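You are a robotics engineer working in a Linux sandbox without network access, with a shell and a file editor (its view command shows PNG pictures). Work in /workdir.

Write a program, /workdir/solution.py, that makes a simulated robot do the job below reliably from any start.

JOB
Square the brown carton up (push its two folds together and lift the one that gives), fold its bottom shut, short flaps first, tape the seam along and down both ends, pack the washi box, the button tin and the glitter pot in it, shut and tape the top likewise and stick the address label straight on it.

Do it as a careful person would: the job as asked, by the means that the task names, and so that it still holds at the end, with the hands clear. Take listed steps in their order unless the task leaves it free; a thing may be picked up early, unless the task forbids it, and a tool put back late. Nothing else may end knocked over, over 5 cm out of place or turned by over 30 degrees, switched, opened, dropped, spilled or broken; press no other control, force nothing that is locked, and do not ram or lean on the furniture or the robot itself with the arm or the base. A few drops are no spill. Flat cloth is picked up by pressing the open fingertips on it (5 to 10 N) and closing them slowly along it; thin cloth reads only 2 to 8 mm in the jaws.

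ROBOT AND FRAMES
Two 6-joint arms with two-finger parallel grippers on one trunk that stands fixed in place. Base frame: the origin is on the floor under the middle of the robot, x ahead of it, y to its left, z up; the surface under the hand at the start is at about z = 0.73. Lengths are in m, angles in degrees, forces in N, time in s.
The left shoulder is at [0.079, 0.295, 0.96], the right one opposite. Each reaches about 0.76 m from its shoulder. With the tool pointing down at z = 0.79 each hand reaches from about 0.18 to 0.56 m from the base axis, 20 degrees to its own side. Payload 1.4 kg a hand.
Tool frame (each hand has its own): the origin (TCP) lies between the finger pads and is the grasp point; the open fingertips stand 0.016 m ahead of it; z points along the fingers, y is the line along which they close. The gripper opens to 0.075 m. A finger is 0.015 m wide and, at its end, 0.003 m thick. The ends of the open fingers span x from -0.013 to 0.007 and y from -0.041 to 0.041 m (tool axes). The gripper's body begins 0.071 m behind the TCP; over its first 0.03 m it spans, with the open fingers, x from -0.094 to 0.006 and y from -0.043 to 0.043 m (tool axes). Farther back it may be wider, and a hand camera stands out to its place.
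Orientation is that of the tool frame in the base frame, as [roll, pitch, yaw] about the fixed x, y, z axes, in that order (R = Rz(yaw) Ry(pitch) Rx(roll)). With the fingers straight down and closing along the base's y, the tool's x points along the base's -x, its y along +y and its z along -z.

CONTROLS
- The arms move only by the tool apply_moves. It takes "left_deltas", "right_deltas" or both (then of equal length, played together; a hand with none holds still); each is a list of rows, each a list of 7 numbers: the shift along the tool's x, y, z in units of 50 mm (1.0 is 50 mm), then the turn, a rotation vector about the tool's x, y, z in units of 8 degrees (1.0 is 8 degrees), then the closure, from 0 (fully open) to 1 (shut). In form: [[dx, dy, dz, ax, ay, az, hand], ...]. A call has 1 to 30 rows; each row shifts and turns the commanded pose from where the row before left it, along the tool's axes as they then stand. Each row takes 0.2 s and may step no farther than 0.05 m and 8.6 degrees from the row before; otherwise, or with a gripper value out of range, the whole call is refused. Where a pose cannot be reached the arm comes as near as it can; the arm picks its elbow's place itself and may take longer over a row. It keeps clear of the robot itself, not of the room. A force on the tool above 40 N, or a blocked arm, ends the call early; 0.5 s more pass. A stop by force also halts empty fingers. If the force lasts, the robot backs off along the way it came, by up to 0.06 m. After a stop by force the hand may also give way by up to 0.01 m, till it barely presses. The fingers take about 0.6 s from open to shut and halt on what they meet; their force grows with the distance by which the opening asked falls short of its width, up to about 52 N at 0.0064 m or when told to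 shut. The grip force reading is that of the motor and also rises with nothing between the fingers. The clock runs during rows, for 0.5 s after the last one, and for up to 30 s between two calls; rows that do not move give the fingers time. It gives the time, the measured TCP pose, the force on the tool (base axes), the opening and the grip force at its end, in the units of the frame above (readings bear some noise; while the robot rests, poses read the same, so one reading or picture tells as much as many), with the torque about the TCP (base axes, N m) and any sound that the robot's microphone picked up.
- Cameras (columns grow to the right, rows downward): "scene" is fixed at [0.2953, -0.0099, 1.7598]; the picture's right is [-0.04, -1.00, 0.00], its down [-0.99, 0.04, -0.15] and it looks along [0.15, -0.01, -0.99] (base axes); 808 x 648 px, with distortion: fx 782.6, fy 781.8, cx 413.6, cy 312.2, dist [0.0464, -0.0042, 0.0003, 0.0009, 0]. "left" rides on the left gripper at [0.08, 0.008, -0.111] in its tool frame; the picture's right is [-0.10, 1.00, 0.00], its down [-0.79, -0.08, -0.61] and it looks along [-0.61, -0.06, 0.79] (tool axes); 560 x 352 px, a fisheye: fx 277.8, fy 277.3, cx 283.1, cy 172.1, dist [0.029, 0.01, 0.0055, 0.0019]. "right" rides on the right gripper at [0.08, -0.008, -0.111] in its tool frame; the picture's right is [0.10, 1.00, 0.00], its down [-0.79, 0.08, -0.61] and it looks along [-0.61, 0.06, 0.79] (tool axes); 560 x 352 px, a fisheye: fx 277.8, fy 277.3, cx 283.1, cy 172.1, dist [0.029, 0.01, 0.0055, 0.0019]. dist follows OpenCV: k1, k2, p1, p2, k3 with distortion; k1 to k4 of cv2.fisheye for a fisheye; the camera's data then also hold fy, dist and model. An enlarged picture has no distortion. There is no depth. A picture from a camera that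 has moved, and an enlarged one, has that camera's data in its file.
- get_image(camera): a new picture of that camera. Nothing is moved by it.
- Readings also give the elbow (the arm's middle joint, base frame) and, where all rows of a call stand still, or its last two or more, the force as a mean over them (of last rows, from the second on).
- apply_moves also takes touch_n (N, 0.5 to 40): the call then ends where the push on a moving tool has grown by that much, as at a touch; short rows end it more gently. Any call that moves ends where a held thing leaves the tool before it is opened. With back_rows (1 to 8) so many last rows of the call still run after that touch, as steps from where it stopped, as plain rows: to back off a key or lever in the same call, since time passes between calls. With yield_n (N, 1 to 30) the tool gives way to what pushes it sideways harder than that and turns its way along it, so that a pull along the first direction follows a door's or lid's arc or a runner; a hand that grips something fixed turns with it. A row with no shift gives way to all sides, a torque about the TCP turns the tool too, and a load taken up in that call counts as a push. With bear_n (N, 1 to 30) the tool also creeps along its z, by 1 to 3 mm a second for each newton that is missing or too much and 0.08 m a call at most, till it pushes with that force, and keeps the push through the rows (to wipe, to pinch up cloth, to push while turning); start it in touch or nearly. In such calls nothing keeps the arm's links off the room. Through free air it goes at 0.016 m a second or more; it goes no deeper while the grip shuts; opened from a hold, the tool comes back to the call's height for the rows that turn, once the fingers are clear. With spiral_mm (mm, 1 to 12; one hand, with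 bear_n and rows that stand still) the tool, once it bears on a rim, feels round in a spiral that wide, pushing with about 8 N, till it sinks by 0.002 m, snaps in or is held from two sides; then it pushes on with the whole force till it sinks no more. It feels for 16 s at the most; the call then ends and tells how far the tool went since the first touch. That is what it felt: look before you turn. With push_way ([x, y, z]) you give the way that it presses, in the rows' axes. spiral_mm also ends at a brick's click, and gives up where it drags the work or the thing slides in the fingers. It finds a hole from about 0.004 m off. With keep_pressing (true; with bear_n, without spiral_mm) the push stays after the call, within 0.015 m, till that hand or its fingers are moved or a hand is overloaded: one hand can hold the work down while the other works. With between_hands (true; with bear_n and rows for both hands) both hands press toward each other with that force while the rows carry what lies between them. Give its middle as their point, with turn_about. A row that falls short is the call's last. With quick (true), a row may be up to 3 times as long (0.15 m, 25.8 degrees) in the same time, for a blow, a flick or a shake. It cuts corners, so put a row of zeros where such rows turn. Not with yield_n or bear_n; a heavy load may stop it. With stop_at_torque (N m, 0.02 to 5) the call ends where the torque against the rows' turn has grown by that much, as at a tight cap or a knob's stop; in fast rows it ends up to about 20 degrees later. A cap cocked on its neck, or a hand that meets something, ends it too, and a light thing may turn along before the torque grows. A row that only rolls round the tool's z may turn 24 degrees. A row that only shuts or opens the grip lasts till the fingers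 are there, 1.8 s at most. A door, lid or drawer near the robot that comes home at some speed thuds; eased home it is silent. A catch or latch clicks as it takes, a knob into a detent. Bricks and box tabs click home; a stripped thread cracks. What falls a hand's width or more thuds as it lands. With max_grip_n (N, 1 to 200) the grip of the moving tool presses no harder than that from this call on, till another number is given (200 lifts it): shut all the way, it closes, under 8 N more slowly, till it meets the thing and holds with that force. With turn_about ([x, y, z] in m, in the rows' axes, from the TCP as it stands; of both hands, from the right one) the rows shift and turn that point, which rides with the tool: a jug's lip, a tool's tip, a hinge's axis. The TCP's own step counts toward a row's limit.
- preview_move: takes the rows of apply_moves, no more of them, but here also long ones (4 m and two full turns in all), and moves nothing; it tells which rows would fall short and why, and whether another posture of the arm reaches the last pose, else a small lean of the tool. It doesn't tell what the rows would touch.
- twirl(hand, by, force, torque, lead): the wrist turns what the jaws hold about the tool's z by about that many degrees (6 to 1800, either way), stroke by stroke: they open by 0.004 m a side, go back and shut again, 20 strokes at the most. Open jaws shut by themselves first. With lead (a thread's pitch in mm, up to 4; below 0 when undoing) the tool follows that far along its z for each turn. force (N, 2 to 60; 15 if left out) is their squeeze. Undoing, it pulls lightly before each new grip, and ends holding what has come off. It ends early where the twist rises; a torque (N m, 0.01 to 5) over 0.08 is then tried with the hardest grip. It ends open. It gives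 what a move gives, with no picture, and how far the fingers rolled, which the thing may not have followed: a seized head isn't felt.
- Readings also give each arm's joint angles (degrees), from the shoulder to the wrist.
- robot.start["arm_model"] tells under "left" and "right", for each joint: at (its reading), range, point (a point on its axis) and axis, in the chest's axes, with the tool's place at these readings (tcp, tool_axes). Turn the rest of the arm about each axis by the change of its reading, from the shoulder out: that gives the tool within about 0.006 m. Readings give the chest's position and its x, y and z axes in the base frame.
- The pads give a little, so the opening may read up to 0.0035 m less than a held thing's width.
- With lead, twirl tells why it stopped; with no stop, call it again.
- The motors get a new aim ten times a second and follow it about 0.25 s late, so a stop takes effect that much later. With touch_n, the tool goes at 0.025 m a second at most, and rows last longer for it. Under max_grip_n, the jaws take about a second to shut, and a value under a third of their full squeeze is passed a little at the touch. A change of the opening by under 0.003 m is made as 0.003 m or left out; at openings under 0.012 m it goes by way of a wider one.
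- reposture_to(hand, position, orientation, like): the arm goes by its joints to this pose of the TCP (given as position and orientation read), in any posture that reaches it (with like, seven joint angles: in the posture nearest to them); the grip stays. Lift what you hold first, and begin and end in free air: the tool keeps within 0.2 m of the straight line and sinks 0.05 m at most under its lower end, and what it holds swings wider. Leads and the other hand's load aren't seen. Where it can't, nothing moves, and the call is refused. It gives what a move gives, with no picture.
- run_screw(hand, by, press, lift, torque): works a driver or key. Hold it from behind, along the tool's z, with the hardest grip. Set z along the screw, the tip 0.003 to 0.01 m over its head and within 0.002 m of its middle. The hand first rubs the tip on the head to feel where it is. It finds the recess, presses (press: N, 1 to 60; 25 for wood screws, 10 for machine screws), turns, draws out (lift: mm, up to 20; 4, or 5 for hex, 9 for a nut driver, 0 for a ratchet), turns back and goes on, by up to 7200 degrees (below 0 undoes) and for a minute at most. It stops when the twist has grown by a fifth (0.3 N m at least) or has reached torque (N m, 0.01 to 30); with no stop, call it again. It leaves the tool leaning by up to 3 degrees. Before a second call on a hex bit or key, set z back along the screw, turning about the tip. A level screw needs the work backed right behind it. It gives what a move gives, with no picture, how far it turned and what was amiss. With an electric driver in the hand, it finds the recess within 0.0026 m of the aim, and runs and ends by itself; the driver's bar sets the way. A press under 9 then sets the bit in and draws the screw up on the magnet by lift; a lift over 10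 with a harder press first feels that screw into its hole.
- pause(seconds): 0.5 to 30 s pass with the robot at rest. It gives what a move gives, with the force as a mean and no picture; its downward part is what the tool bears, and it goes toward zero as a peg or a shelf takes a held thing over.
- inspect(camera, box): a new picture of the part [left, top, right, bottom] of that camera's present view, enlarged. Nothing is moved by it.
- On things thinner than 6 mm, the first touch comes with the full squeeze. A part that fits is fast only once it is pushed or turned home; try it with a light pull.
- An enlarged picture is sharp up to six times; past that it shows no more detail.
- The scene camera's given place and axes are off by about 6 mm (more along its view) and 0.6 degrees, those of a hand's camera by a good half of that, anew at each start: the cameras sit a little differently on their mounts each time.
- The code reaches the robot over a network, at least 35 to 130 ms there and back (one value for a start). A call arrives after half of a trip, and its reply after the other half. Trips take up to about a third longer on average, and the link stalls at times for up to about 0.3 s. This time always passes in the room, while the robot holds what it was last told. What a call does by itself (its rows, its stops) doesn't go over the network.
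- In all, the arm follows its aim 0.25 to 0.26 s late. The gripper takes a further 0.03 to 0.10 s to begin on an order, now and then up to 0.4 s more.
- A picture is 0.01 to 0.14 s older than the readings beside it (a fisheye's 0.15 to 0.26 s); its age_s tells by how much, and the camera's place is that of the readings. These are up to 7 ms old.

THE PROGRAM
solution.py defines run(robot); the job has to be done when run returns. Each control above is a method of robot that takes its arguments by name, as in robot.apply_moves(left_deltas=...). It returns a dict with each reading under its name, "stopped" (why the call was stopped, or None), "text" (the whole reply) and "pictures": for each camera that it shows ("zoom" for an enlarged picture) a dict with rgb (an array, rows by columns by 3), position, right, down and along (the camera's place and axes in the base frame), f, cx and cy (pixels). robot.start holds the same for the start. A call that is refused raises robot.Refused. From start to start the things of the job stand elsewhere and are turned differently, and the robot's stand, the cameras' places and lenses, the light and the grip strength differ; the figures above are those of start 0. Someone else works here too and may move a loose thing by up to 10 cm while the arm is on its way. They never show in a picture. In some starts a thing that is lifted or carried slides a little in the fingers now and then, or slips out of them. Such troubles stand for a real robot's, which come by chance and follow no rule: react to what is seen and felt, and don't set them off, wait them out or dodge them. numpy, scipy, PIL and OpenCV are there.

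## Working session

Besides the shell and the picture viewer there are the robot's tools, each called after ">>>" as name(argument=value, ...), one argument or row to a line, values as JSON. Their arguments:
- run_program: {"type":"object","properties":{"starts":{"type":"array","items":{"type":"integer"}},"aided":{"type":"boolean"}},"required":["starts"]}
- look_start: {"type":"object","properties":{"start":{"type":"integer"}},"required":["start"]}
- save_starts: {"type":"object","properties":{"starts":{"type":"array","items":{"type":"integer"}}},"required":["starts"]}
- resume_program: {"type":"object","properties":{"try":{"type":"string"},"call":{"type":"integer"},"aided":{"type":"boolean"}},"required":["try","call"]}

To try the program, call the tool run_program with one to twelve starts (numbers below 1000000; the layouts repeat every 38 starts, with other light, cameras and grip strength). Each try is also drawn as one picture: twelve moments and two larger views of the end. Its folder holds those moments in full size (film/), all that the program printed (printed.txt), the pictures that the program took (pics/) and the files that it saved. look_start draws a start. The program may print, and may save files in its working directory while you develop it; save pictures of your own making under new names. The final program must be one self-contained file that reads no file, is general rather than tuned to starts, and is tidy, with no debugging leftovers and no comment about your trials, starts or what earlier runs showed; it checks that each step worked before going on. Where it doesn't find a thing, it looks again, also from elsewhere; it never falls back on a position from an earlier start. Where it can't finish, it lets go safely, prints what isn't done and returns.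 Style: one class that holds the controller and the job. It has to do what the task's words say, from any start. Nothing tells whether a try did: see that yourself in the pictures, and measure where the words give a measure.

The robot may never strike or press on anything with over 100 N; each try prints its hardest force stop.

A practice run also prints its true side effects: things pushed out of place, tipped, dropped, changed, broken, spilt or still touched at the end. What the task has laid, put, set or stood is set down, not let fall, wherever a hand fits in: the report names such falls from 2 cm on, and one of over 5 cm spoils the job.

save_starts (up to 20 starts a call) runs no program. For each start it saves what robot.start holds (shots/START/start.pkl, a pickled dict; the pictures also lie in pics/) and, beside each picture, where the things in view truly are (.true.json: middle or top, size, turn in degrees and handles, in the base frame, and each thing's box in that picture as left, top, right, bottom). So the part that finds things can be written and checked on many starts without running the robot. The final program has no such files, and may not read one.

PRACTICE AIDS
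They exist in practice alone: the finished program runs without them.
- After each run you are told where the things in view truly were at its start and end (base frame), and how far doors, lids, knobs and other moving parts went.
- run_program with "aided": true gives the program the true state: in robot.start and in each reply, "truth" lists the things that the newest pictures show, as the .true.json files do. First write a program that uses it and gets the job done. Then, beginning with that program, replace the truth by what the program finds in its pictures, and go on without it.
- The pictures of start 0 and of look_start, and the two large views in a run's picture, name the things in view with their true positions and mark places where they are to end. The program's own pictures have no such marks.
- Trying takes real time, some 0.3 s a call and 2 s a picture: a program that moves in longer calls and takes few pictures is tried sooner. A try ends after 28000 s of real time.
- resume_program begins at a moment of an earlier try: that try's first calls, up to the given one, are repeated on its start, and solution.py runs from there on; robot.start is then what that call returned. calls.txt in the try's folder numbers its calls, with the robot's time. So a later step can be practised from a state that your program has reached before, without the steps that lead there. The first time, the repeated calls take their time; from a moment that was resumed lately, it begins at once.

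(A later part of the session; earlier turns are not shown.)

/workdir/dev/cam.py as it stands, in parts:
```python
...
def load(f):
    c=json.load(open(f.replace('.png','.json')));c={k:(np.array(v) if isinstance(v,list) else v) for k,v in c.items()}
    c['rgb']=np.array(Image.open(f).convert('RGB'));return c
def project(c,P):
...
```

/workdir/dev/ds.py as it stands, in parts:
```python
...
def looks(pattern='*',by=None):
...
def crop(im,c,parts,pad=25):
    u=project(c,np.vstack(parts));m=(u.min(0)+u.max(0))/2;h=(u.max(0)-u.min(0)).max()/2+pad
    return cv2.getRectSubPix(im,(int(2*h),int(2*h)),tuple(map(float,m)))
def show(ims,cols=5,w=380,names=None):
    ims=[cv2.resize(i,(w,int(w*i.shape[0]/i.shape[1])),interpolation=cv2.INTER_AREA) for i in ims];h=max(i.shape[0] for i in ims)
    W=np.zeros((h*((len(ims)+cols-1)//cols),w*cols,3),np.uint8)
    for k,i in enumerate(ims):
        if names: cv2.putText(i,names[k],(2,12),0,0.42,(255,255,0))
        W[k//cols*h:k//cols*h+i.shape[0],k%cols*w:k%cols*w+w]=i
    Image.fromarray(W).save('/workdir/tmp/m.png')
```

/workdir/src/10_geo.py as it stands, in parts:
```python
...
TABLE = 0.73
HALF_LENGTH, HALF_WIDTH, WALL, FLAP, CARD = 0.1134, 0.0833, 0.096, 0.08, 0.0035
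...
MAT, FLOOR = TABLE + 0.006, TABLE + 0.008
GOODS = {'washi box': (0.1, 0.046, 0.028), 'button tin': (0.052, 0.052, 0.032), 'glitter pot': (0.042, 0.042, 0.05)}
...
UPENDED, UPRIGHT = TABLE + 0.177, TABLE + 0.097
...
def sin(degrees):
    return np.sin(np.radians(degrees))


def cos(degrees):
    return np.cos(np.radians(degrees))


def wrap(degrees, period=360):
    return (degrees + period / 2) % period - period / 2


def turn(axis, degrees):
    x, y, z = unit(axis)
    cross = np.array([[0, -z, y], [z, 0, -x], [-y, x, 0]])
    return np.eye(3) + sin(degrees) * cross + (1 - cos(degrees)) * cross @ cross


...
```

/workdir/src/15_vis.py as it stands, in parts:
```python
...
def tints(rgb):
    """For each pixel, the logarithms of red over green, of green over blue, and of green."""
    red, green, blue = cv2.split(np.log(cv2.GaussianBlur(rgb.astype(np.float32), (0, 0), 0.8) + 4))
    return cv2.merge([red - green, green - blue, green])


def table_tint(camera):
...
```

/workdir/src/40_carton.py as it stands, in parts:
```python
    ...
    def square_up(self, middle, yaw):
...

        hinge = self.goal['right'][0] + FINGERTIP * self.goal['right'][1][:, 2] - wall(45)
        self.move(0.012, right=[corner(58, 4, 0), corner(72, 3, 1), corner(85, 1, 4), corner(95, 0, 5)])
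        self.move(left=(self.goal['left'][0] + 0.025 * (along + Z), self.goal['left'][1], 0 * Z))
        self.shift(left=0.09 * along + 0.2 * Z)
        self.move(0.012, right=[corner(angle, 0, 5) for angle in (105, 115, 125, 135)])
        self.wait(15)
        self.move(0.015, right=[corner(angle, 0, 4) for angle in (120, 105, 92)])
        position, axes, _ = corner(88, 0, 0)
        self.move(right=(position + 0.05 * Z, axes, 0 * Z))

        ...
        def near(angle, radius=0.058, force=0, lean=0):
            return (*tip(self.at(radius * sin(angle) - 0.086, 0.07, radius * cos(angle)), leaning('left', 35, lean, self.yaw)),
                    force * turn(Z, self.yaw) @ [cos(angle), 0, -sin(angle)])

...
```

View /workdir/tmp/m.png

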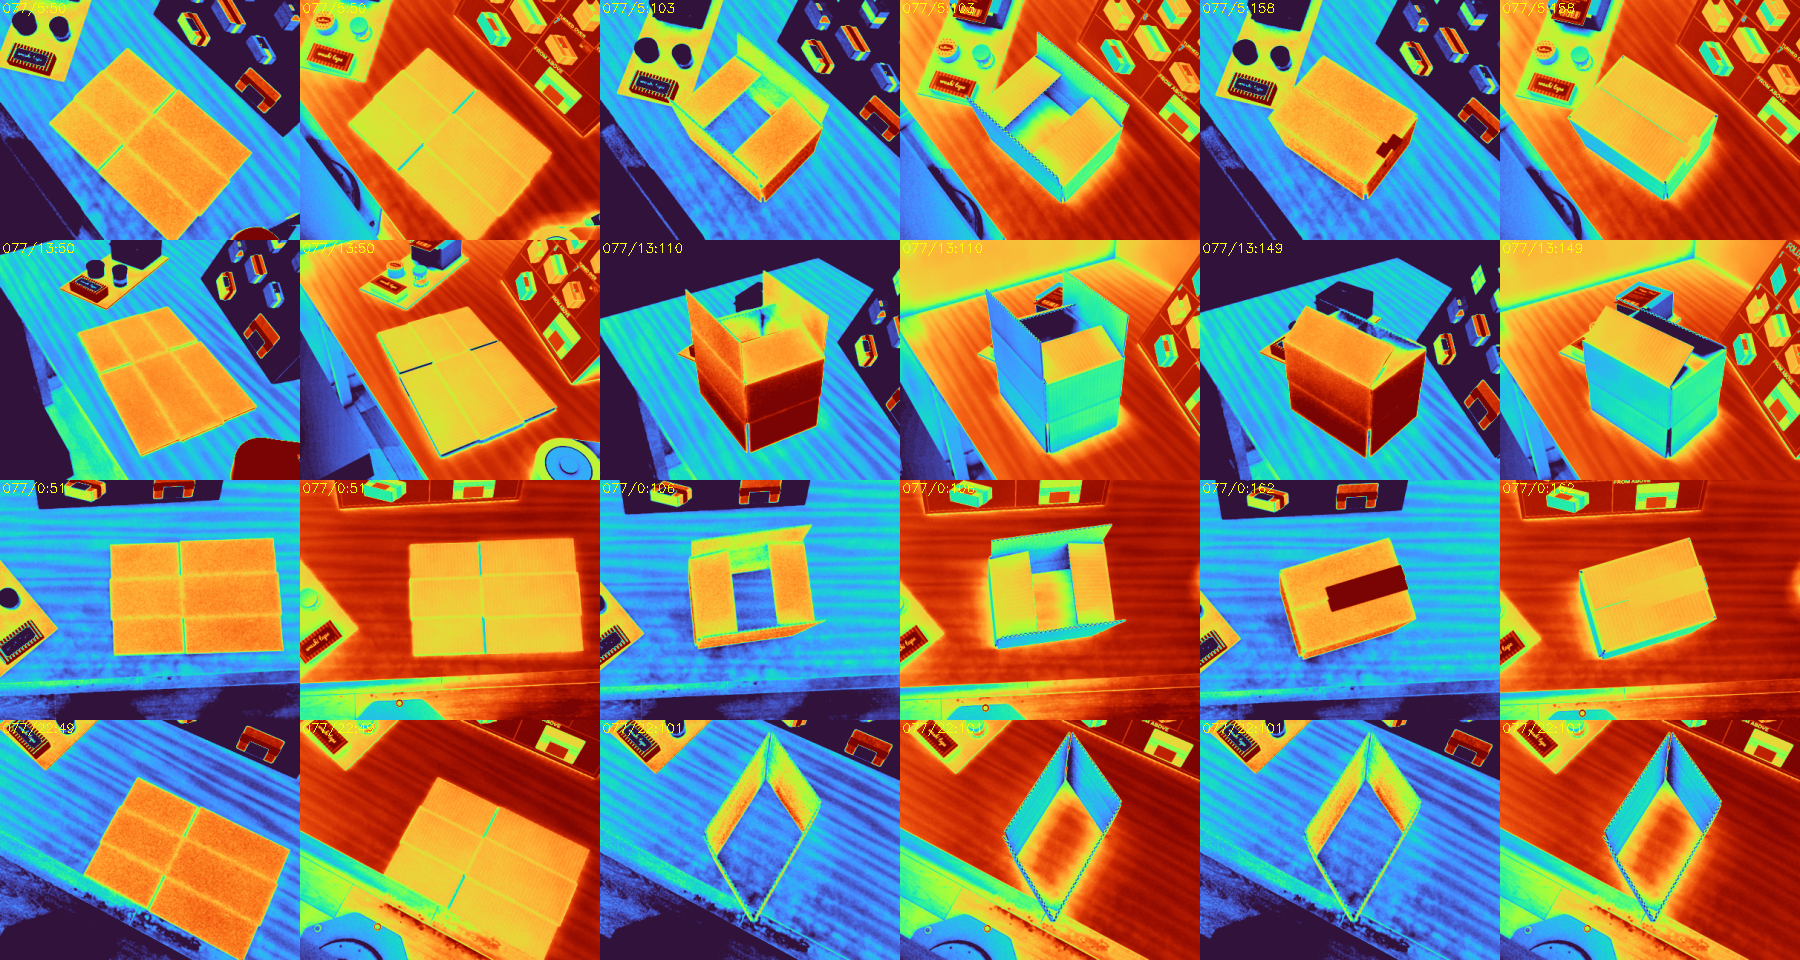

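```bash
cd /workdir && cat > src/16_fit.py <<'E'


CORNERS = np.array([(x, y, z) for x in (1, -1) for y in (1, -1) for z in (1, -1)])
CIRCLE = np.array([(cos(angle), sin(angle), 0) for angle in range(0, 360, 20)])


def cuboid(top, yaw, size):
    return top + ((CORNERS - Z) * size / 2) @ turn(Z, yaw).T


def cylinder(top, radius, height):
    return np.vstack([top + radius * CIRCLE, top + radius * CIRCLE - height * Z])


def panels(eye, centre, axes, shear, upper=(0, 0, 0, 0), lower=0):
    """The carton's walls and flaps in the order in which they cover each other, seen from a point above.

    upper gives the angles of the left, right, near and far flap at one end, lower that of all at the other."""
    across, ends = np.array([sin(shear), -cos(shear), 0]), np.array([cos(shear), sin(shear), 0])
    sides = [(0.11 * side * Y, 0.08 * across, side * ends, 0.046) for side in (1, -1)]
    sides += [(0.08 * side * across, 0.11 * Y, side * X, 0.049) for side in (-1, 1)]
    boards = []
    for (middle, half, out, hinge), angle in zip(sides, upper):
        middle = middle + CARD / 2 * out
        boards.append((middle, half, WALL / 2 * Z, CARD / 2 * out))
        for up, fold in ((Z, angle), (-Z, lower)):
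            reach = FLAP / 2 * (cos(fold) * up - sin(fold) * out)
            boards.append((middle + hinge * up + reach, 0.98 * half, reach, CARD / 2 * (cos(fold) * out + sin(fold) * up)))
    boards = np.array(boards) @ axes.T
    boards = boards[np.argsort(boards[:, 0] @ ((eye - centre) * [1, 1, 5]))]
    return centre + boards[:, :1] + CORNERS @ boards[:, 1:]


def shrunk(camera, factor):
    return dict(camera, tints=cv2.resize(camera['tints'], None, fx=1 / factor, fy=1 / factor, interpolation=cv2.INTER_AREA),
                f=camera['f'] / factor, fy=camera.get('fy', camera['f']) / factor,
                cx=(camera['cx'] + 0.5) / factor - 0.5, cy=(camera['cy'] + 0.5) / factor - 0.5)


def render(camera, parts):
    """An image that shows convex parts, each given by its corners, as their numbers from 1 on."""
    image = np.zeros(camera['tints'].shape[:2], np.uint8)
    pixels = np.int32(16 * project(camera, np.vstack(parts)))
    for number, corners in enumerate(np.split(pixels, np.cumsum([len(part) for part in parts[:-1]], dtype=int)), 1):
        cv2.fillConvexPoly(image, cv2.convexHull(corners), number, shift=4)
    return image


def above(values, level, width):
    """1 where values lie well above a level, -1 where they lie well below it."""
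    return np.clip((values - level) / width, -1, 1)


def scorer(camera, gain, model, edge_weight=0):
    """A function that tells how well a model covers the gain and follows the picture's edges."""
    def edges(dx, dy):
        slope = cv2.Sobel(camera['tints'][..., 2], cv2.CV_32F, dx, dy, scale=1 / 8)
        return edge_weight * (cv2.GaussianBlur(np.tanh(abs(slope) / 0.06), (0, 0), 1) - 0.2)

    def score(values):
        image = render(camera, model(*values))
        total = gain[image > 0].sum()
        if edge_weight:
            total += across[image[:, 1:] != image[:, :-1]].sum() + down[image[1:] != image[:-1]].sum()
        return total

    across, down = edges(1, 0), edges(0, 1)
    across, down = (across[:, 1:] + across[:, :-1]) / 2, (down[1:] + down[:-1]) / 2
    return score


def climb(score, starts, strides):
    """The values of the highest score, sought from the best of some starts."""
    values = np.array(max(starts, key=score), float)
    for scale in (1, 0.4):
        simplex = values + scale * np.vstack([np.zeros(len(strides)), np.diag(strides)])
        values = optimize.minimize(lambda trial: -score(trial), values, method='Nelder-Mead',
                                   options={'initial_simplex': simplex, 'maxfev': 22 * len(strides)}).x
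    return values


def card_gain(camera, masked):
    """Where a picture shows card. It is left open in deep shadow, and for parts of the room that are as brown."""
    red, yellow, light = cv2.split(camera['tints'])
    gain = above(red + yellow, np.interp(light, [-1.2, -0.5], [0.03, 0.09]), 0.05) * np.clip(light + 1.9, 0, 1)
    return np.where(render(camera, masked) > 0, np.minimum(gain, 0), gain).astype(np.float32)


def fit_tube(camera, masked, starts):
    """Score, middle of the lower long wall, yaw and shear of the carton where it lies on its side."""
    def model(x, y, yaw, shear):
        shear = np.clip(shear, 2, 135)
        return panels(camera['position'], np.array([x, y, TABLE + CARD + 0.08 * sin(shear)]), turn(Z, yaw) @ turn(Y, -90), shear)

    for factor, scale in ((4, 1), (2, 0.25)):
        small = shrunk(camera, factor)
        score = scorer(small, card_gain(small, masked), model, 6 - 1.5 * factor)
        starts = [climb(score, starts, scale * np.array([0.02, 0.02, 8, 16]))]
    x, y, yaw, shear = starts[0]
    shear = np.clip(shear, 2, 135)
    return score(starts[0]), np.array([x, y, TABLE]) + 0.08 * cos(shear) * turn(Z, yaw) @ Y, yaw, shear


def fit_carton(camera, masked, level, near):
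    """Score, rim, yaw, shear and flap angles of the carton where it stands."""
    def model(x, y, yaw, ends, *flaps):
        return panels(camera['position'], np.array([x, y, level - WALL / 2]), turn(Z, yaw), 90 + ends - yaw,
                      np.clip(flaps, -30, 90), 90 * (level == UPRIGHT))

    def refined(flaps):
        x, y, yaw = climb(lambda v: rough([*v, v[2], *flaps]), [(*(near[:2] + shift), yaw) for yaw in range(-90, 90, 20)
                                                                for shift in (0, *0.07 * CIRCLE[::3, :2])], (0.02, 0.02, 10))
        return np.r_[climb(lambda v: fine([*v, *flaps]), [(x, y, yaw, yaw)], (0.004, 0.004, 3, 3)), flaps]

    rough, fine = (scorer(small, card_gain(small, masked), model, weight) for small, weight in ((shrunk(camera, 4), 0), (shrunk(camera, 2), 3)))
    values = max(map(refined, ((0, 0, 0, 0), (68, 68, -2, -2), (88, 88, 52, 52), (90, 90, 90, 90))), key=fine)
    for _ in range(2):
        for flap in range(7, 3, -1):
            values = max((np.r_[values[:flap], angle, values[flap + 1:]] for angle in (values[flap], *range(-30, 91, 4))), key=fine)
        values[:4] = climb(lambda v: fine([*v, *values[4:]]), [values[:4]], (0.003, 0.003, 2, 2))
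    x, y, yaw, ends, *flaps = values
    order = [0, 1, 2, 3] if abs(wrap(yaw)) < 90 else [1, 0, 3, 2]
    return fine(values), np.array([x, y, level]), wrap(yaw, 180), 90 + ends - yaw, np.array(flaps)[order]
E
cat >> dev/ds.py <<'E'
def true_rim(T,z):
    c=[];ref=T['brown carton inside']['top'] if 'brown carton inside' in T else None
    if 'brown carton inside' in T: t=T['brown carton inside'];c=[(np.array(t['top']),t['yaw'])]
    W={n:np.array(t['centre']) for n,t in T.items() if n=='brown carton' or n.startswith('brown') and(n.endswith('wall') or n.endswith('flap'))}
    if ref is None: ref=np.mean(list(W.values()),0)
    for n,t in T.items():
        if n=='brown carton': yaw=t['yaw'];d=0.0817*turn(Z,yaw)@Y
        elif n.startswith('brown') and n.endswith('wall'):
            v=np.array(t['centre'])-t['pivot'];yaw=np.degrees(np.arctan2(v[1],v[0]));d=turn(Z,yaw)@Y*(0.0817 if 'back' in n else 0.1117);yaw+=0 if 'back' in n else 90
        else: continue
        c.append((min((np.array(t['centre'])+k*d for k in(1,-1)),key=lambda p:np.linalg.norm((p-ref)[:2])),yaw))
    if not c: return np.full(3,np.nan),np.nan
    return np.r_[np.mean([p for p,_ in c],0)[:2],z],wrap(c[0][1]+90,180)
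E
cat > tmp/a.py <<'E'
exec(open('/workdir/dev/ds.py').read())
ims=[];N=[]
for r in('077_start5','077_start13','077_start0','077_start22'):
    L=list(looks(r,'find_carton'))
    for d in L[:8]:
        c=d['camera'];T=d['T'];A=d['all'];t=A['address label']
        masked=[cuboid(np.r_[t['centre'][:2],MAT]+turn(Z,t['yaw'])@[0,-0.072,0],t['yaw'],(.2,.35,.006))]
        rim,yaw=true_rim(T,UPENDED);t0=time.time()
        s,R,Yw,sh,F=fit_carton(c,masked,UPENDED,d['place'])
        print(d['name'],round(s),np.round((R-rim)*1000)[:2],round(yaw),round(wrap(Yw-yaw,180),1),'shear',round(sh),T.get('brown carton left wall',{}).get('now'),F,[T.get(f'brown carton {k} bottom flap',{}).get('now') for k in('left','right','front','back')],round(time.time()-t0,1))
        im=c['rgb'].copy();L_=render(c,panels(c['position'],R-WALL/2*Z,turn(Z,Yw),sh,F));e=cv2.morphologyEx(L_,cv2.MORPH_GRADIENT,np.ones((2,2)))>0;im[e]=(0,255,0)
        ims.append(im);N.append(d['name'])
show(ims,7,270,N)
E
python3 tmp/a.py
```

```text
077/5:92 15198 [-7. -2.] 3 -0.1 shear 90 89.5 [ 2.  0. -2.  0.] [0.0, None, None, None] 1.8
077/5:103 20093 [-6. -3.] 8 -0.2 shear 88 87.6 [70. 68. -2. -2.] [70.8, None, None, None] 1.8
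077/5:116 21731 [-8. -1.] 1 0.2 shear 90 90.3 [88. 88. 52. 52.] [87.6, None, None, None] 1.8
077/5:124 21836 [-8. -2.] 17 -0.4 shear 90 89.9 [88. 90. 52. 50.] [87.3, None, None, None] 1.9
077/5:158 23520 [-6. -4.] 16 -0.5 shear 88 87.6 [90. 90. 90. 90.] [89.7, None, None, None] 1.9
077/5:166 22075 [-11.  -4.] -46 -0.3 shear 89 None [90. 90. 86. 86.] [None, None, None, None] 1.6
077/5:174 23764 [-11.  -2.] 76 -0.1 shear 89 None [90. 86. 86. 86.] [None, None, None, None] 1.6
077/5:182 23694 [-11.  -1.] 74 0.5 shear 89 None [90. 90. 90. 86.] [None, None, None, None] 1.6
077/13:99 21151 [ 7. -4.] -3 55.2 shear 108 79.8 [  0.   2. -18.  -6.] [0.0, None, 0.0, None] 1.7
077/13:110 22505 [8. 6.] -1 -0.3 shear 89 87.5 [58.  2. -2. -2.] [60.4, None, -1.2, None] 1.8
077/13:123 10902 [ 24. -11.] -5 -47.7 shear 88 91.3 [62. 66. -6. 90.] [88.3, None, None, None] 1.8
077/13:131 21395 [7. 9.] 16 -0.6 shear 91 89.9 [50. 90. 52. 52.] [87.3, None, None, None] 1.8
077/13:149 20815 [ 8. 10.] 16 -0.4 shear 91 90.0 [90. 90. 54. 52.] [87.3, None, None, None] 1.8
077/13:157 20217 [ 7. 10.] -48 0.3 shear 89 None [86. 90. 50. 52.] [None, None, None, None] 1.8
077/13:165 22129 [ 8. 10.] 72 0.8 shear 89 None [90. 90. 54. 54.] [None, None, None, None] 1.7
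077/13:173 21924 [ 8. 11.] 70 1.0 shear 89 None [90. 90. 54. 54.] [None, None, None, None] 1.8
077/0:95 13932 [7. 4.] -1 0.6 shear 87 88.9 [0. 2. 0. 2.] [0.0, None, None, None] 1.7
077/0:106 18861 [8. 5.] 5 1.3 shear 86 87.4 [68. 68. -2. -2.] [65.3, None, None, None] 1.8
077/0:119 19796 [6. 7.] -1 0.1 shear 88 90.1 [88. 86. 52. 52.] [87.4, None, None, None] 1.8
077/0:127 20381 [6. 7.] 16 0.4 shear 89 89.9 [82. 86. 52. 52.] [87.3, None, None, None] 1.8
077/0:162 21643 [7. 5.] 14 1.0 shear 88 88.8 [90. 82. 82. 86.] [90.0, None, None, None] 1.8
077/0:170 22033 [5. 4.] -46 -0.6 shear 91 None [90. 82. 90. 90.] [None, None, None, None] 1.8
077/0:178 19446 [2. 7.] 76 -0.3 shear 90 None [-6. 86. 90. 86.] [None, None, None, None] 1.7
077/0:186 19337 [1. 8.] 76 -0.6 shear 89 None [-6. 82. 86. 86.] [None, None, None, None] 1.7
077/22:90 15926 [ 10. -13.] 1 0.0 shear 86 85.7 [ 0.  6. -2.  2.] [0.0, None, None, None] 1.6
077/22:101 10474 [ 42. -19.] 86 0.3 shear 62 None [-2.  2.  0.  0.] [-1.2, None, None, 1.4] 1.6
```

```bash
cd /workdir && python3 - <<'E'
p='src/16_fit.py';s=open(p).read()
a=s.index('def scorer(');b=s.index('def climb(')
s=s[:a]+s[b:]
a=s.index('def card_gain(')
s=s[:a]+'''def card_scorer(camera, factor, masked, model):
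    """A function that tells how well a model of panels agrees with a picture in colour, shading and edges.

    The colour counts neither in deep shadow nor on the masked parts of the room, which are as brown as card."""
    def edges(axis):
        slope = np.diff(cv2.GaussianBlur(light, (0, 0), 0.7), axis=axis)
        return 6 / factor * (cv2.GaussianBlur(np.tanh(abs(slope) / 0.06), (0, 0), 1) - 0.2)

    def score(values):
        parts = model(*values)
        image, normals = render(camera, parts), (parts[:, 0] - parts[:, 1]) / CARD
        upward = normals[:, 2] * np.sign((normals * (camera['position'] - parts[:, 0])).sum(axis=1))
        covered = np.flatnonzero(image)
        shading = np.r_[0, above(upward, 0.3, 0.3)][image.ravel()[covered]] @ bright[covered]
        return gain[covered].sum() + 0.3 * shading + across[image[:, 1:] != image[:, :-1]].sum() + down[image[1:] != image[:-1]].sum()

    camera = shrunk(camera, factor)
    red, yellow, light = cv2.split(camera['tints'])
    gain = above(red + yellow, np.interp(light, [-1.2, -0.5], [0.03, 0.09]), 0.05) * np.clip(light + 1.9, 0, 1)
    gain = np.where(render(camera, masked) > 0, np.minimum(gain, 0.15), gain).ravel()
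    bright, down, across = above(light, -0.55, 0.2).ravel(), edges(0), edges(1)
    return score


def fit_tube(camera, masked, starts):
    """Score, middle of the lower long wall, yaw and shear of the carton where it lies on its side."""
    def model(x, y, yaw, shear):
        shear = np.clip(shear, 2, 135)
        return panels(camera['position'], np.array([x, y, TABLE + CARD + 0.08 * sin(shear)]), turn(Z, yaw) @ turn(Y, -90), shear)

    rough, fine = (card_scorer(camera, factor, masked, model) for factor in (4, 2))
    x, y, yaw, shear = values = climb(fine, [climb(rough, starts, (0.02, 0.02, 8, 16))], (0.005, 0.005, 2, 4))
    shear = np.clip(shear, 2, 135)
    return fine(values), np.array([x, y, TABLE]) + 0.08 * cos(shear) * turn(Z, yaw) @ Y, yaw, shear


def fit_carton(camera, masked, level, near):
    """Score, rim, yaw, shear and flap angles of the carton where it stands."""
    def model(x, y, yaw, ends, *flaps):
        return panels(camera['position'], np.array([x, y, level - WALL / 2]), turn(Z, yaw), 90 + ends - yaw, flaps, 90 * (level == UPRIGHT))

    def placed(flaps):
        starts = [(*(near[:2] + shift), yaw) for yaw in (-60, 0, 60) for shift in (0, *0.07 * CIRCLE[::3, :2])]
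        for _ in range(2):
            x, y, yaw = climb(lambda v: rough([*v, v[2], *flaps]), starts, (0.015, 0.015, 8))
            starts = [(x, y, yaw + by) for by in range(0, 180, 10)]
        return np.r_[climb(lambda v: fine([*v, *flaps]), [(x, y, yaw, yaw)], (0.004, 0.004, 3, 3)), flaps]

    rough, fine = (card_scorer(camera, factor, masked, model) for factor in (4, 2))
    values = max(map(placed, ((0, 0, 0, 0), (68, 68, -2, -2), (88, 88, 52, 52), (90, 90, 90, 90))), key=fine)
    for flap in range(7, 3, -1):
        other = max((np.r_[values[:flap], angle, values[flap + 1:]] for angle in range(-30, 91, 4)), key=fine)
        if fine(other) > fine(values) + 5 * abs(other - values).sum():
            values = other
    x, y, yaw, ends = climb(lambda v: fine([*v, *values[4:]]), [values[:4]], (0.003, 0.003, 2, 2))
    return fine(values), np.array([x, y, level]), wrap(yaw, 180), 90 + ends - yaw, values[[4, 5, 6, 7] if abs(wrap(yaw)) < 90 else [5, 4, 7, 6]]
'''
open(p,'w').write(s)
E
python3 tmp/a.py
```

```text
077/5:92 20554 [-7. -2.] 3 -0.2 shear 90 89.5 [ 2.  0. -2.  0.] [0.0, None, None, None] 2.4
077/5:103 25249 [-6. -4.] 8 0.2 shear 87 87.6 [70. 68. -2. -2.] [70.8, None, None, None] 2.6
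077/5:116 26520 [-8. -1.] 1 0.3 shear 91 90.3 [88. 88. 52. 52.] [87.6, None, None, None] 2.5
077/5:124 26718 [-8. -2.] 17 -0.5 shear 90 89.9 [88. 88. 52. 52.] [87.3, None, None, None] 2.5
077/5:158 29680 [-6. -4.] 16 -0.7 shear 89 87.6 [90. 90. 90. 86.] [89.7, None, None, None] 2.5
077/5:166 27881 [-11.  -3.] -46 -0.5 shear 89 None [90. 90. 86. 86.] [None, None, None, None] 2.5
077/5:174 29923 [-11.  -1.] 76 -0.1 shear 89 None [90. 90. 86. 86.] [None, None, None, None] 2.5
077/5:182 29829 [-11.  -1.] 74 0.4 shear 89 None [90. 90. 90. 86.] [None, None, None, None] 2.5
077/13:99 31025 [15.  6.] -3 58.4 shear 106 79.8 [-2. 10. -2.  6.] [0.0, None, 0.0, None] 2.8
077/13:110 32029 [8. 6.] -1 -0.3 shear 89 87.5 [58. 68. -2. -2.] [60.4, None, -1.2, None] 2.9
077/13:123 25209 [ 6. 11.] -5 0.1 shear 93 91.3 [58. 90. 52. 52.] [88.3, None, None, None] 2.8
077/13:131 29733 [7. 9.] 16 -0.7 shear 91 89.9 [50. 88. 52. 52.] [87.3, None, None, None] 2.9
077/13:149 28705 [7. 9.] 16 -0.6 shear 92 90.0 [50. 88. 52. 52.] [87.3, None, None, None] 2.8
077/13:157 26506 [ 6. 10.] -48 0.4 shear 89 None [58. 88. 50. 52.] [None, None, None, None] 2.5
077/13:165 30278 [ 8. 10.] 72 1.2 shear 89 None [90. 88. 54. 54.] [None, None, None, None] 2.7
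077/13:173 30068 [ 8. 10.] 70 1.1 shear 89 None [88. 90. 54. 54.] [None, None, None, None] 2.6
077/0:95 18043 [7. 5.] -1 0.4 shear 88 88.9 [0. 2. 0. 2.] [0.0, None, None, None] 2.3
077/0:106 23273 [9. 4.] 5 1.4 shear 86 87.4 [66. 68. -2. -2.] [65.3, None, None, None] 2.4
077/0:119 24446 [7. 6.] -1 0.2 shear 88 90.1 [88. 88. 50. 52.] [87.4, None, None, None] 2.4
077/0:127 24936 [7. 6.] 16 0.4 shear 87 89.9 [88. 88. 50. 52.] [87.3, None, None, None] 2.5
077/0:162 27332 [8. 5.] 14 0.7 shear 89 88.8 [90. 90. 82. 90.] [90.0, None, None, None] 2.6
077/0:170 28173 [5. 5.] -46 -0.3 shear 91 None [90. 90. 90. 90.] [None, None, None, None] 2.6
077/0:178 24769 [4. 7.] 76 -0.3 shear 90 None [90. 90. 90. 90.] [None, None, None, None] 2.6
077/0:186 24690 [3. 7.] 76 -0.7 shear 90 None [90. 90. 90. 90.] [None, None, None, None] 2.5
077/22:90 19572 [  8. -12.] 1 -0.3 shear 86 85.7 [0. 0. 0. 0.] [0.0, None, None, None] 2.5
077/22:101 13132 [ 40. -19.] 86 0.2 shear 62 None [-2.  0.  0.  0.] [-1.2, None, None, 1.4] 2.6
```

```bash
cd /workdir && python3 - <<'E'
p='src/16_fit.py';s=open(p).read()
a=s.index('def panels(');b=s.index('def shrunk(')
s=s[:a]+'''def panels(eye, centre, axes, shear, upper=(0, 0, 0, 0), lower=0):
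    """The carton's walls and flaps in the order in which they cover each other, seen from a point above.

    upper gives the angles of the left, right, near and far flap at one end, lower that of all at the other."""
    across, end = np.array([sin(shear), -cos(shear), 0]), np.array([cos(shear), sin(shear), 0])
    out, half = np.array([end, -end, -X, X]), np.array([0.08 * across, 0.08 * across, 0.11 * Y, 0.11 * Y])
    middle = half[::-1] * [[1], [-1], [-1], [1]] + CARD / 2 * out
    boards = [(middle, half, np.tile(WALL / 2 * Z, (4, 1)), CARD / 2 * out)]
    for up, fold in ((Z, np.c_[list(upper)]), (-Z, lower)):
        reach = FLAP / 2 * (cos(fold) * up - sin(fold) * out)
        boards.append((middle + np.outer([0.046, 0.046, 0.049, 0.049], up) + reach, 0.98 * half, reach,
                       CARD / 2 * (cos(fold) * out + sin(fold) * up)))
    boards = np.vstack(np.swapaxes(boards, 1, 2)) @ axes.T
    boards = boards[np.argsort(boards[:, 0] @ ((eye - centre) * [1, 1, 5]))]
    return centre + boards[:, :1] + CORNERS @ boards[:, 1:]


'''+s[b:]
a=s.index('def climb(');b=s.index('def card_scorer(')
s=s[:a]+'''def climb(score, starts, strides):
    """The values of the highest score, sought from the best of some starts."""
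    simplex = max(starts, key=score) + np.vstack([np.zeros(len(strides)), np.diag(strides)])
    return optimize.minimize(lambda trial: -score(trial), simplex[0], method='Nelder-Mead',
                             options={'initial_simplex': simplex, 'maxfev': 20 * len(strides)}).x


'''+s[b:]
a=s.index('    def placed(flaps):');b=s.index('    for flap in range(7, 3, -1):')
s=s[:a]+'''    def placed(flaps):
        x, y, yaw = climb(lambda v: rough([*v, v[2], *flaps]), [(*(near[:2] + shift), yaw) for yaw in (-60, 0, 60)
                                                                for shift in (0, *0.07 * CIRCLE[::3, :2])], (0.02, 0.02, 10))
        return moved(rough, [(x, y, yaw + by, yaw + by + shear) for by in range(0, 180, 10)
                             for shear in ((0,) if flaps[0] else (0, -12, -24))], flaps, 0.006)

    def moved(score, starts, flaps, stride):
        return np.r_[climb(lambda v: score([*v, *flaps]), starts, stride * np.array([1, 1, 700, 700])), flaps]

    rough, fine = (card_scorer(camera, factor, masked, model) for factor in (4, 2))
    values = max(map(placed, ((0, 0, 0, 0), (68, 68, -2, -2), (88, 88, 52, 52), (90, 90, 90, 90))), key=rough)
    values = moved(fine, [values[:4]], values[4:], 0.003)
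'''+s[b:]
s=s.replace("""    x, y, yaw, ends = climb(lambda v: fine([*v, *values[4:]]), [values[:4]], (0.003, 0.003, 2, 2))
""","""    x, y, yaw, ends, *_ = values = moved(fine, [values[:4]], values[4:], 0.002)
""")
open(p,'w').write(s)
E
python3 tmp/a.py | cut -c1-75,110-; python3 -m cProfile -s tottime tmp/a.py | grep -A14 tottime | cut -c1-130
```

```text
077/5:92 20638 [-7. -2.] 3 0.1 shear 90 89.5 [ 2.  0. -2.  0.] [0.0, None, 
077/5:103 25292 [-6. -3.] 8 0.3 shear 88 87.6 [70. 68. -2. -2.] [70.8, None
077/5:116 26485 [-8. -1.] 1 -0.1 shear 91 90.3 [88. 88. 52. 52.] [87.6, Non
077/5:124 26764 [-8. -2.] 17 -0.5 shear 90 89.9 [88. 88. 52. 50.] [87.3, No
077/5:158 29642 [-6. -4.] 16 -0.5 shear 88 87.6 [90. 90. 90. 90.] [89.7, No
077/5:166 27882 [-11.  -4.] -46 -0.4 shear 89 None [90. 90. 86. 86.] [None,
077/5:174 29848 [-11.  -1.] 76 -0.1 shear 89 None [90. 90. 86. 86.] [None, 
077/5:182 29909 [-11.  -1.] 74 0.3 shear 89 None [90. 90. 86. 86.] [None, N
077/13:99 31139 [14.  2.] -3 59.3 shear 105 79.8 [-2. 10. -2.  2.] [0.0, No
077/13:110 32020 [8. 6.] -1 -0.4 shear 89 87.5 [58. 68. -2. -2.] [60.4, Non
077/13:123 25275 [ 6. 11.] -5 0.1 shear 93 91.3 [58. 90. 52. 52.] [88.3, No
077/13:131 29736 [7. 9.] 16 -0.7 shear 91 89.9 [50. 88. 52. 52.] [87.3, Non
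077/13:149 28741 [7. 9.] 16 -0.7 shear 91 90.0 [50. 88. 52. 52.] [87.3, Non
077/13:157 26516 [ 6. 10.] -48 0.3 shear 89 None [58. 88. 50. 52.] [None, N
077/13:165 30328 [ 8. 10.] 72 1.2 shear 89 None [90. 88. 54. 54.] [None, No
077/13:173 30052 [ 8. 10.] 70 1.6 shear 88 None [88. 88. 54. 54.] [None, No
077/0:95 18034 [7. 4.] -1 0.5 shear 87 88.9 [0. 2. 0. 2.] [0.0, None, None,
077/0:106 23290 [9. 4.] 5 1.4 shear 86 87.4 [66. 68. -2. -2.] [65.3, None, 
077/0:119 24466 [7. 6.] -1 0.5 shear 88 90.1 [88. 88. 50. 52.] [87.4, None,
077/0:127 24899 [7. 5.] 16 0.4 shear 88 89.9 [88. 88. 52. 52.] [87.3, None,
077/0:162 27372 [8. 5.] 14 1.0 shear 88 88.8 [90. 90. 78. 90.] [90.0, None,
077/0:170 28327 [5. 5.] -46 0.1 shear 88 None [90. 90. 90. 90.] [None, None
077/0:178 24810 [4. 7.] 76 -0.3 shear 90 None [90. 90. 90. 86.] [None, None
077/0:186 24675 [3. 7.] 76 -0.6 shear 91 None [90. 90. 90. 90.] [None, None
077/22:90 19551 [  8. -12.] 1 -0.4 shear 86 85.7 [0. 0. 0. 0.] [0.0, None, 
077/22:101 13096 [ 40. -19.] 86 0.2 shear 62 None [-2.  0.  0.  0.] [-1.2, 
   ncalls  tottime  percall  cumtime  percall filename:lineno(function)
    27326    8.268    0.000   30.340    0.001 <string>:67(score)
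    27330    3.533    0.000    3.533    0.000 {method 'nonzero' of 'numpy.ndarray' objects}
    27352    2.973    0.000    7.204    0.000 <string>:15(panels)
    58110    1.177    0.000    1.731    0.000 _index_tricks_impl.py:344(__getitem__)
   328276    1.126    0.000    1.126    0.000 {fillConvexPoly}
     1113    1.104    0.001    1.104    0.001 {method 'encode' of 'ImagingEncoder' objects}
    27404    0.945    0.000    7.258    0.000 <string>:38(render)
      512    0.867    0.002    0.867    0.002 {method 'decode' of 'ImagingDecoder' objects}
    27408    0.856    0.000    1.487    0.000 <string>:3(project)
   328276    0.676    0.000    0.676    0.000 {convexHull}
    27404    0.659    0.000    1.447    0.000 _shape_base_impl.py:749(array_split)
   127018    0.632    0.000    0.632    0.000 {method 'reduce' of 'numpy.ufunc' objects}
   191605    0.546    0.000    0.546    0.000 <string>:39(cos)
   519437    0.532    0.000    5.548    0.000 fromnumeric.py:51(_wrapfunc)
```

```bash
cd /workdir && cat >> dev/ds.py <<'E'
def overlay(c,parts,col=(0,255,0),im=None):
    im=c['rgb'].copy() if im is None else im;im[cv2.morphologyEx(render(c,parts),cv2.MORPH_GRADIENT,np.ones((2,2)))>0]=col;return im
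def board(d):
    t=d['all']['address label'];return [cuboid(np.r_[t['centre'][:2],MAT]+turn(Z,t['yaw'])@[0,-0.072,0],t['yaw'],(.2,.35,.006))]
E
cat > tmp/b.py <<'E'
exec(open('/workdir/dev/ds.py').read())
d=[d for d in looks('077_start13','find_carton') if d['n']==99][0];c=d['camera']
def model(x, y, yaw, ends, *flaps): return panels(c['position'], np.array([x, y, UPENDED - WALL / 2]), turn(Z, yaw), 90 + ends - yaw, flaps, 0)
rim,yaw=true_rim(d['T'],UPENDED);ims=[]
for f in(4,2):
    S=card_scorer(c,f,board(d),model)
    for st in([rim[0]+.008,rim[1]+.008,yaw,yaw-10],[rim[0]+.014,rim[1]+.002,yaw+59,yaw+74]):
        v=climb(lambda v:S([*v,0,0,0,0]),[st],(.004,.004,3,3));print(f,v,S([*v,0,0,0,0]))
        if f==2: ims.append(overlay(c,model(*v,0,0,0,0)))
show(ims+[c['rgb']],3,600)
E
python3 tmp/b.py
```

```text
4 [  0.448  -0.137  -3.63  -11.521] 8958.756688057658
4 [ 0.445 -0.131 46.208 72.827] 7895.633057108982
2 [  0.449  -0.137  -3.253 -11.206] 36015.99347927954
2 [ 0.447 -0.131 48.447 72.825] 31121.266820592537
```

View /workdir/tmp/m.png

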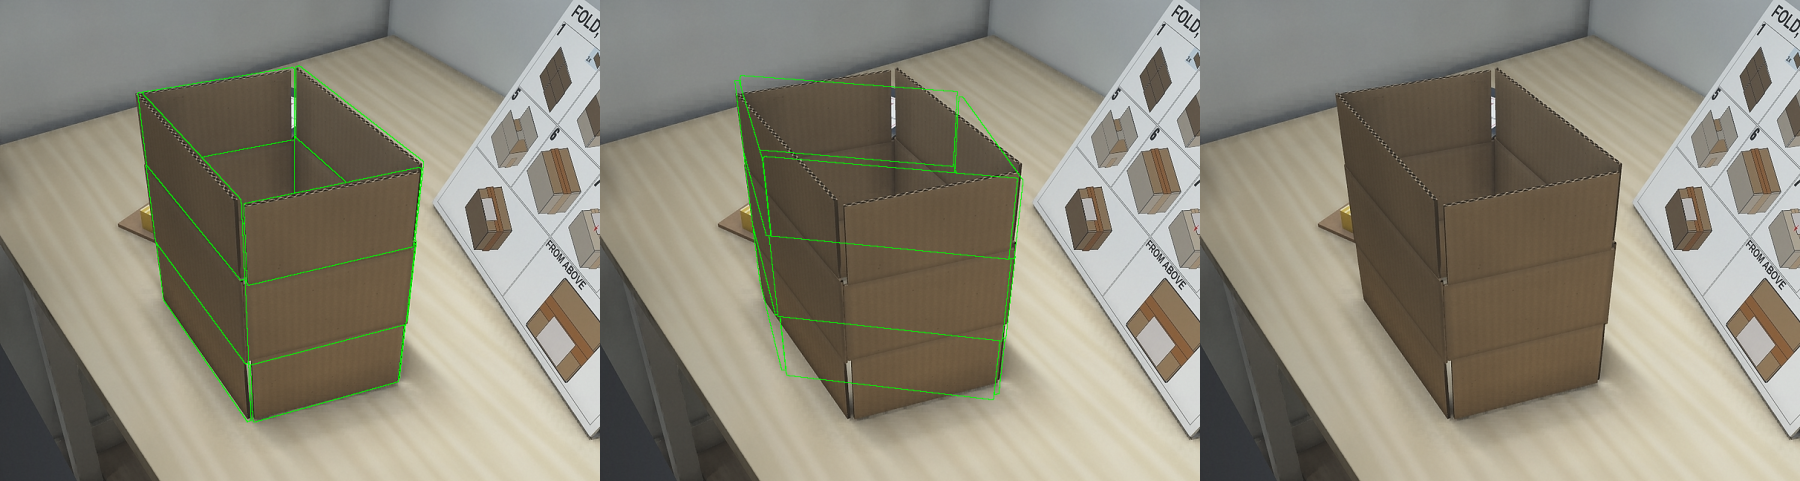

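```bash
cd /workdir && python3 - <<'E'
p='src/16_fit.py';s=open(p).read()
a=s.index('    def placed(flaps):');b=s.index('    def moved(')
s=s[:a]+'''    def placed(flaps):
        x, y, yaw = climb(lambda v: rough([*v, v[2], *flaps]), [(*(near[:2] + shift), 0) for shift in (0, *0.08 * CIRCLE[::3, :2])],
                          (0.025, 0.025, 20))
        return max((moved(rough, [(x, y, yaw + sector + by, yaw + sector + by) for by in (-15, 0, 15)], flaps, 0.008)
                    for sector in (0, 45, 90, 135)), key=rough)

'''+s[b:]
s=s.replace("""        covered = np.flatnonzero(image)
        shading = np.r_[0, above(upward, 0.3, 0.3)][image.ravel()[covered]] @ bright[covered]
        return gain[covered].sum() + 0.3 * shading + across[image[:, 1:] != image[:, :-1]].sum() + down[image[1:] != image[:-1]].sum()
""","""        shading = cv2.LUT(image, np.resize(np.float32([0, *above(upward, 0.3, 0.3)]), 256))
        return (np.vdot(gain, image > 0) + 0.3 * np.vdot(bright, shading)
                + np.vdot(across, image[:, 1:] != image[:, :-1]) + np.vdot(down, image[1:] != image[:-1]))
""")
s=s.replace("np.minimum(gain, 0.15), gain).ravel()","np.minimum(gain, 0.15), gain).astype(np.float32)").replace("above(light, -0.55, 0.2).ravel()","above(light, -0.55, 0.2)")
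open(p,'w').write(s)
E
export OMP_NUM_THREADS=1; python3 tmp/a.py | sed 's/None//g' | cut -c1-100
```

```text
077/5:92 20654 [-7. -2.] 3 -0.2 shear 90 89.5 [ 2.  0. -2.  0.] [0.0, , , ] 1.2
077/5:103 25274 [-6. -4.] 8 0.1 shear 88 87.6 [68. 70. -2. -2.] [70.8, , , ] 1.2
077/5:116 26523 [-8. -1.] 1 0.3 shear 91 90.3 [88. 88. 52. 52.] [87.6, , , ] 1.2
077/5:124 26769 [-8. -2.] 17 -0.5 shear 90 89.9 [88. 88. 52. 50.] [87.3, , , ] 1.1
077/5:158 29873 [-6. -4.] 16 -0.6 shear 88 87.6 [90. 90. 86. 86.] [89.7, , , ] 0.8
077/5:166 27873 [-11.  -3.] -46 -0.4 shear 89  [90. 90. 86. 86.] [, , , ] 0.8
077/5:174 29882 [-12.  -1.] 76 -0.1 shear 89  [90. 90. 90. 86.] [, , , ] 0.8
077/5:182 29925 [-11.  -1.] 74 0.2 shear 89  [90. 90. 90. 86.] [, , , ] 0.8
077/13:99 36678 [13. -2.] -3 -0.5 shear 81 79.8 [ 2. -2. -2.  2.] [0.0, , 0.0, ] 1.2
077/13:110 32036 [8. 6.] -1 -0.3 shear 89 87.5 [58. 68. -2. -2.] [60.4, , -1.2, ] 1.2
077/13:123 25261 [ 6. 11.] -5 0.1 shear 93 91.3 [58. 90. 52. 52.] [88.3, , , ] 1.2
077/13:131 29769 [7. 9.] 16 -0.7 shear 91 89.9 [50. 88. 54. 52.] [87.3, , , ] 1.2
077/13:149 28746 [ 7. 10.] 16 -0.8 shear 91 90.0 [50. 88. 54. 52.] [87.3, , , ] 1.2
077/13:157 26515 [ 7. 10.] -48 0.3 shear 89  [58. 88. 50. 52.] [, , , ] 1.2
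077/13:165 30291 [ 8. 10.] 72 1.5 shear 89  [88. 88. 54. 54.] [, , , ] 1.2
077/13:173 30166 [ 8. 11.] 70 1.0 shear 89  [90. 90. 54. 54.] [, , , ] 1.3
077/0:95 18099 [7. 4.] -1 0.6 shear 87 88.9 [0. 2. 0. 2.] [0.0, , , ] 1.3
077/0:106 23314 [9. 4.] 5 1.3 shear 86 87.4 [66. 68. -2. -2.] [65.3, , , ] 1.2
077/0:119 24475 [7. 6.] -1 0.4 shear 88 90.1 [88. 88. 50. 52.] [87.4, , , ] 1.2
077/0:127 24908 [7. 5.] 16 0.4 shear 88 89.9 [88. 88. 50. 52.] [87.3, , , ] 1.2
077/0:162 27379 [8. 5.] 14 0.8 shear 88 88.8 [90. 90. 82. 86.] [90.0, , , ] 1.2
077/0:170 28293 [5. 5.] -46 -0.3 shear 89  [90. 82. 90. 90.] [, , , ] 1.1
077/0:178 24784 [4. 7.] 76 -0.4 shear 90  [90. 90. 90. 90.] [, , , ] 1.2
077/0:186 24698 [3. 7.] 76 -0.4 shear 91  [90. 90. 90. 86.] [, , , ] 1.2
077/22:90 19568 [  8. -13.] 1 0.1 shear 86 85.7 [0. 2. 0. 0.] [0.0, , , ] 1.2
077/22:101 13128 [ 40. -19.] 86 0.2 shear 62  [-2.  0.  0.  0.] [-1.2, , , 1.4] 1.2
```

>>> save_starts(
  starts=[38,39,40,41,42,43,44,45,46,47,48,49,50,51,52,53,54,55,56,57],
)

```text
shots/38: start.pkl, pics/000_scene.true.json, pics/000_right.true.json, pics/000_left.true.json
shots/39: start.pkl, pics/000_scene.true.json, pics/000_right.true.json, pics/000_left.true.json
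shots/40: start.pkl, pics/000_scene.true.json, pics/000_right.true.json, pics/000_left.true.json
shots/41: start.pkl, pics/000_scene.true.json, pics/000_right.true.json, pics/000_left.true.json
shots/42: start.pkl, pics/000_scene.true.json, pics/000_right.true.json, pics/000_left.true.json
shots/43: start.pkl, pics/000_scene.true.json, pics/000_right.true.json, pics/000_left.true.json
shots/44: start.pkl, pics/000_scene.true.json, pics/000_right.true.json, pics/000_left.true.json
shots/45: start.pkl, pics/000_scene.true.json, pics/000_right.true.json, pics/000_left.true.json
shots/46: start.pkl, pics/000_scene.true.json, pics/000_right.true.json, pics/000_left.true.json
shots/47: start.pkl, pics/000_scene.true.json, pics/000_right.true.json, pics/000_left.true.json
shots/48: start.pkl, pics/000_scene.true.json, pics/000_right.true.json, pics/000_left.true.json
shots/49: start.pkl, pics/000_scene.true.json, pics/000_right.true.json, pics/000_left.true.json
shots/50: start.pkl, pics/000_scene.true.json, pics/000_right.true.json, pics/000_left.true.json
shots/51: start.pkl, pics/000_scene.true.json, pics/000_right.true.json, pics/000_left.true.json
shots/52: start.pkl, pics/000_scene.true.json, pics/000_right.true.json, pics/000_left.true.json
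shots/53: start.pkl, pics/000_scene.true.json, pics/000_right.true.json, pics/000_left.true.json
shots/54: start.pkl, pics/000_scene.true.json, pics/000_right.true.json, pics/000_left.true.json
shots/55: start.pkl, pics/000_scene.true.json, pics/000_right.true.json, pics/000_left.true.json
shots/56: start.pkl, pics/000_scene.true.json, pics/000_right.true.json, pics/000_left.true.json
shots/57: start.pkl, pics/000_scene.true.json, pics/000_right.true.json, pics/000_left.true.json
```

```bash
cd /workdir && cat > tmp/b.py <<'E'
exec(open('/workdir/dev/ds.py').read())
for s in list(range(38))+[38,39,43,49,50,51]:
    c=cam.load(f'/workdir/shots/{s}/pics/000_scene.png')
    T={t['name']:t for k in('left','right','scene') for t in json.load(open(f'/workdir/shots/{s}/pics/000_{k}.true.json'))['things']}
    def m(P):
        u=project(c,P);return int(min(u.min(),(np.array(c['rgb'].shape[1::-1])-u).min()))
    g=m([T[n]['centre'] for n in list(GOODS)+['address label']])
    print(s,np.round(c['position'],2),round(c['f']),g,m([[.33,-.65,.76],[.45,-.57,.78]]),np.round(T['address label']['centre'][:2],3) if s%38 in(0,1,5,11,12,13) else '',end=' | ' if s%2==0 else '\n')
E
python3 tmp/b.py
```

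```text
0 [ 0.3  -0.01  1.76] 783 166 -115 [0.546 0.285] | 1 [ 0.21 -0.72  1.47] 892 120 -259 [0.319 0.23 ]
2 [ 0.24 -0.28  1.72] 764 143 -26  | 3 [ 0.3  -0.37  1.78] 816 103 -77 
4 [ 0.28 -0.35  1.68] 778 175 -135  | 5 [ 0.25 -0.42  1.71] 892 83 -135 [0.473 0.19 ]
6 [ 0.35 -0.29  1.75] 892 78 -84  | 7 [0.29 0.15 1.7 ] 749 157 99 
8 [ 0.32 -0.27  1.77] 778 142 -41  | 9 [ 0.32 -0.29  1.76] 870 107 -35 
10 [ 0.32 -0.04  1.75] 690 134 -43  | 11 [ 0.21 -0.93  1.68] 892 167 -120 [0.38  0.276]
12 [ 0.27 -0.72  1.53] 820 94 -162 [0.511 0.052] | 13 [ 0.09 -0.75  1.37] 857 121 -175 [0.628 0.153]
14 [0.43 0.11 1.68] 728 117 77  | 15 [ 0.11 -0.66  1.42] 782 122 -198 
16 [ 0.18 -0.35  1.68] 821 92 -86  | 17 [0.25 0.18 1.7 ] 706 114 42 
18 [ 0.32 -0.19  1.76] 874 125 -116  | 19 [ 0.31 -0.2   1.78] 892 53 -17 
20 [ 0.26 -0.2   1.78] 882 107 -7  | 21 [0.19 0.07 1.73] 773 108 105 
22 [ 0.29 -0.2   1.7 ] 844 79 -136  | 23 [ 0.21 -0.32  1.71] 840 100 -84 
24 [ 0.11 -0.69  1.45] 817 114 -124  | 25 [ 0.31 -0.29  1.74] 892 124 -247 
26 [0.32 0.28 1.8 ] 822 122 -27  | 27 [ 0.3  -0.22  1.75] 892 145 -12 
28 [ 0.3  -0.26  1.72] 892 120 -63  | 29 [ 0.19 -0.62  1.54] 858 138 -284 
30 [0.32 0.41 2.01] 892 145 34  | 31 [ 0.43 -0.38  1.73] 809 81 -150 
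32 [ 0.06 -1.01  1.61] 892 170 -28  | 33 [ 0.34 -0.03  1.76] 743 179 -75 
34 [ 0.37 -0.09  1.76] 722 175 6  | 35 [0.34 0.   1.76] 686 207 -40 
36 [0.15 0.22 1.69] 786 96 63  | 37 [-0.04 -0.68  1.84] 892 141 -97 
38 [ 0.31 -0.29  1.71] 892 86 -269 [0.546 0.285] | 39 [ 0.   -0.08  1.73] 839 175 -113 [0.319 0.23 ]
43 [ 0.01 -0.06  2.07] 892 206 37 [0.473 0.19 ]
49 [ 0.35 -0.58  1.56] 808 64 -282 [0.38  0.276]
50 [ 0.07 -0.1   2.11] 892 192 32 [0.511 0.052] | 51 [0.35 0.08 1.72] 750 116 43 [0.628 0.153]
```

```bash
cd /workdir && cat >> dev/ds.py <<'E'
def shot(s,k='scene'):
    c=cam.load(f'/workdir/shots/{s}/pics/000_{k}.png');c['tints']=tints(c['rgb'])-table_tint(c)
    return c,{t['name']:t for q in('left','right','scene') for t in json.load(open(f'/workdir/shots/{s}/pics/000_{q}.true.json'))['things']},{t['name'] for t in json.load(open(f'/workdir/shots/{s}/pics/000_{k}.true.json'))['things']}
E
cat > tmp/b.py <<'E'
exec(open('/workdir/dev/ds.py').read())
ims=[];N=[]
for s in range(58):
    c,T,V=shot(s)
    if not all(n in V for n in list(GOODS)+['address label']): continue
    ims.append(crop(c['rgb'],c,board({'all':T}),0));N.append(str(s))
print(len(ims));show(ims[:24],8,230,N)
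E
python3 tmp/b.py
```

```text
58
```

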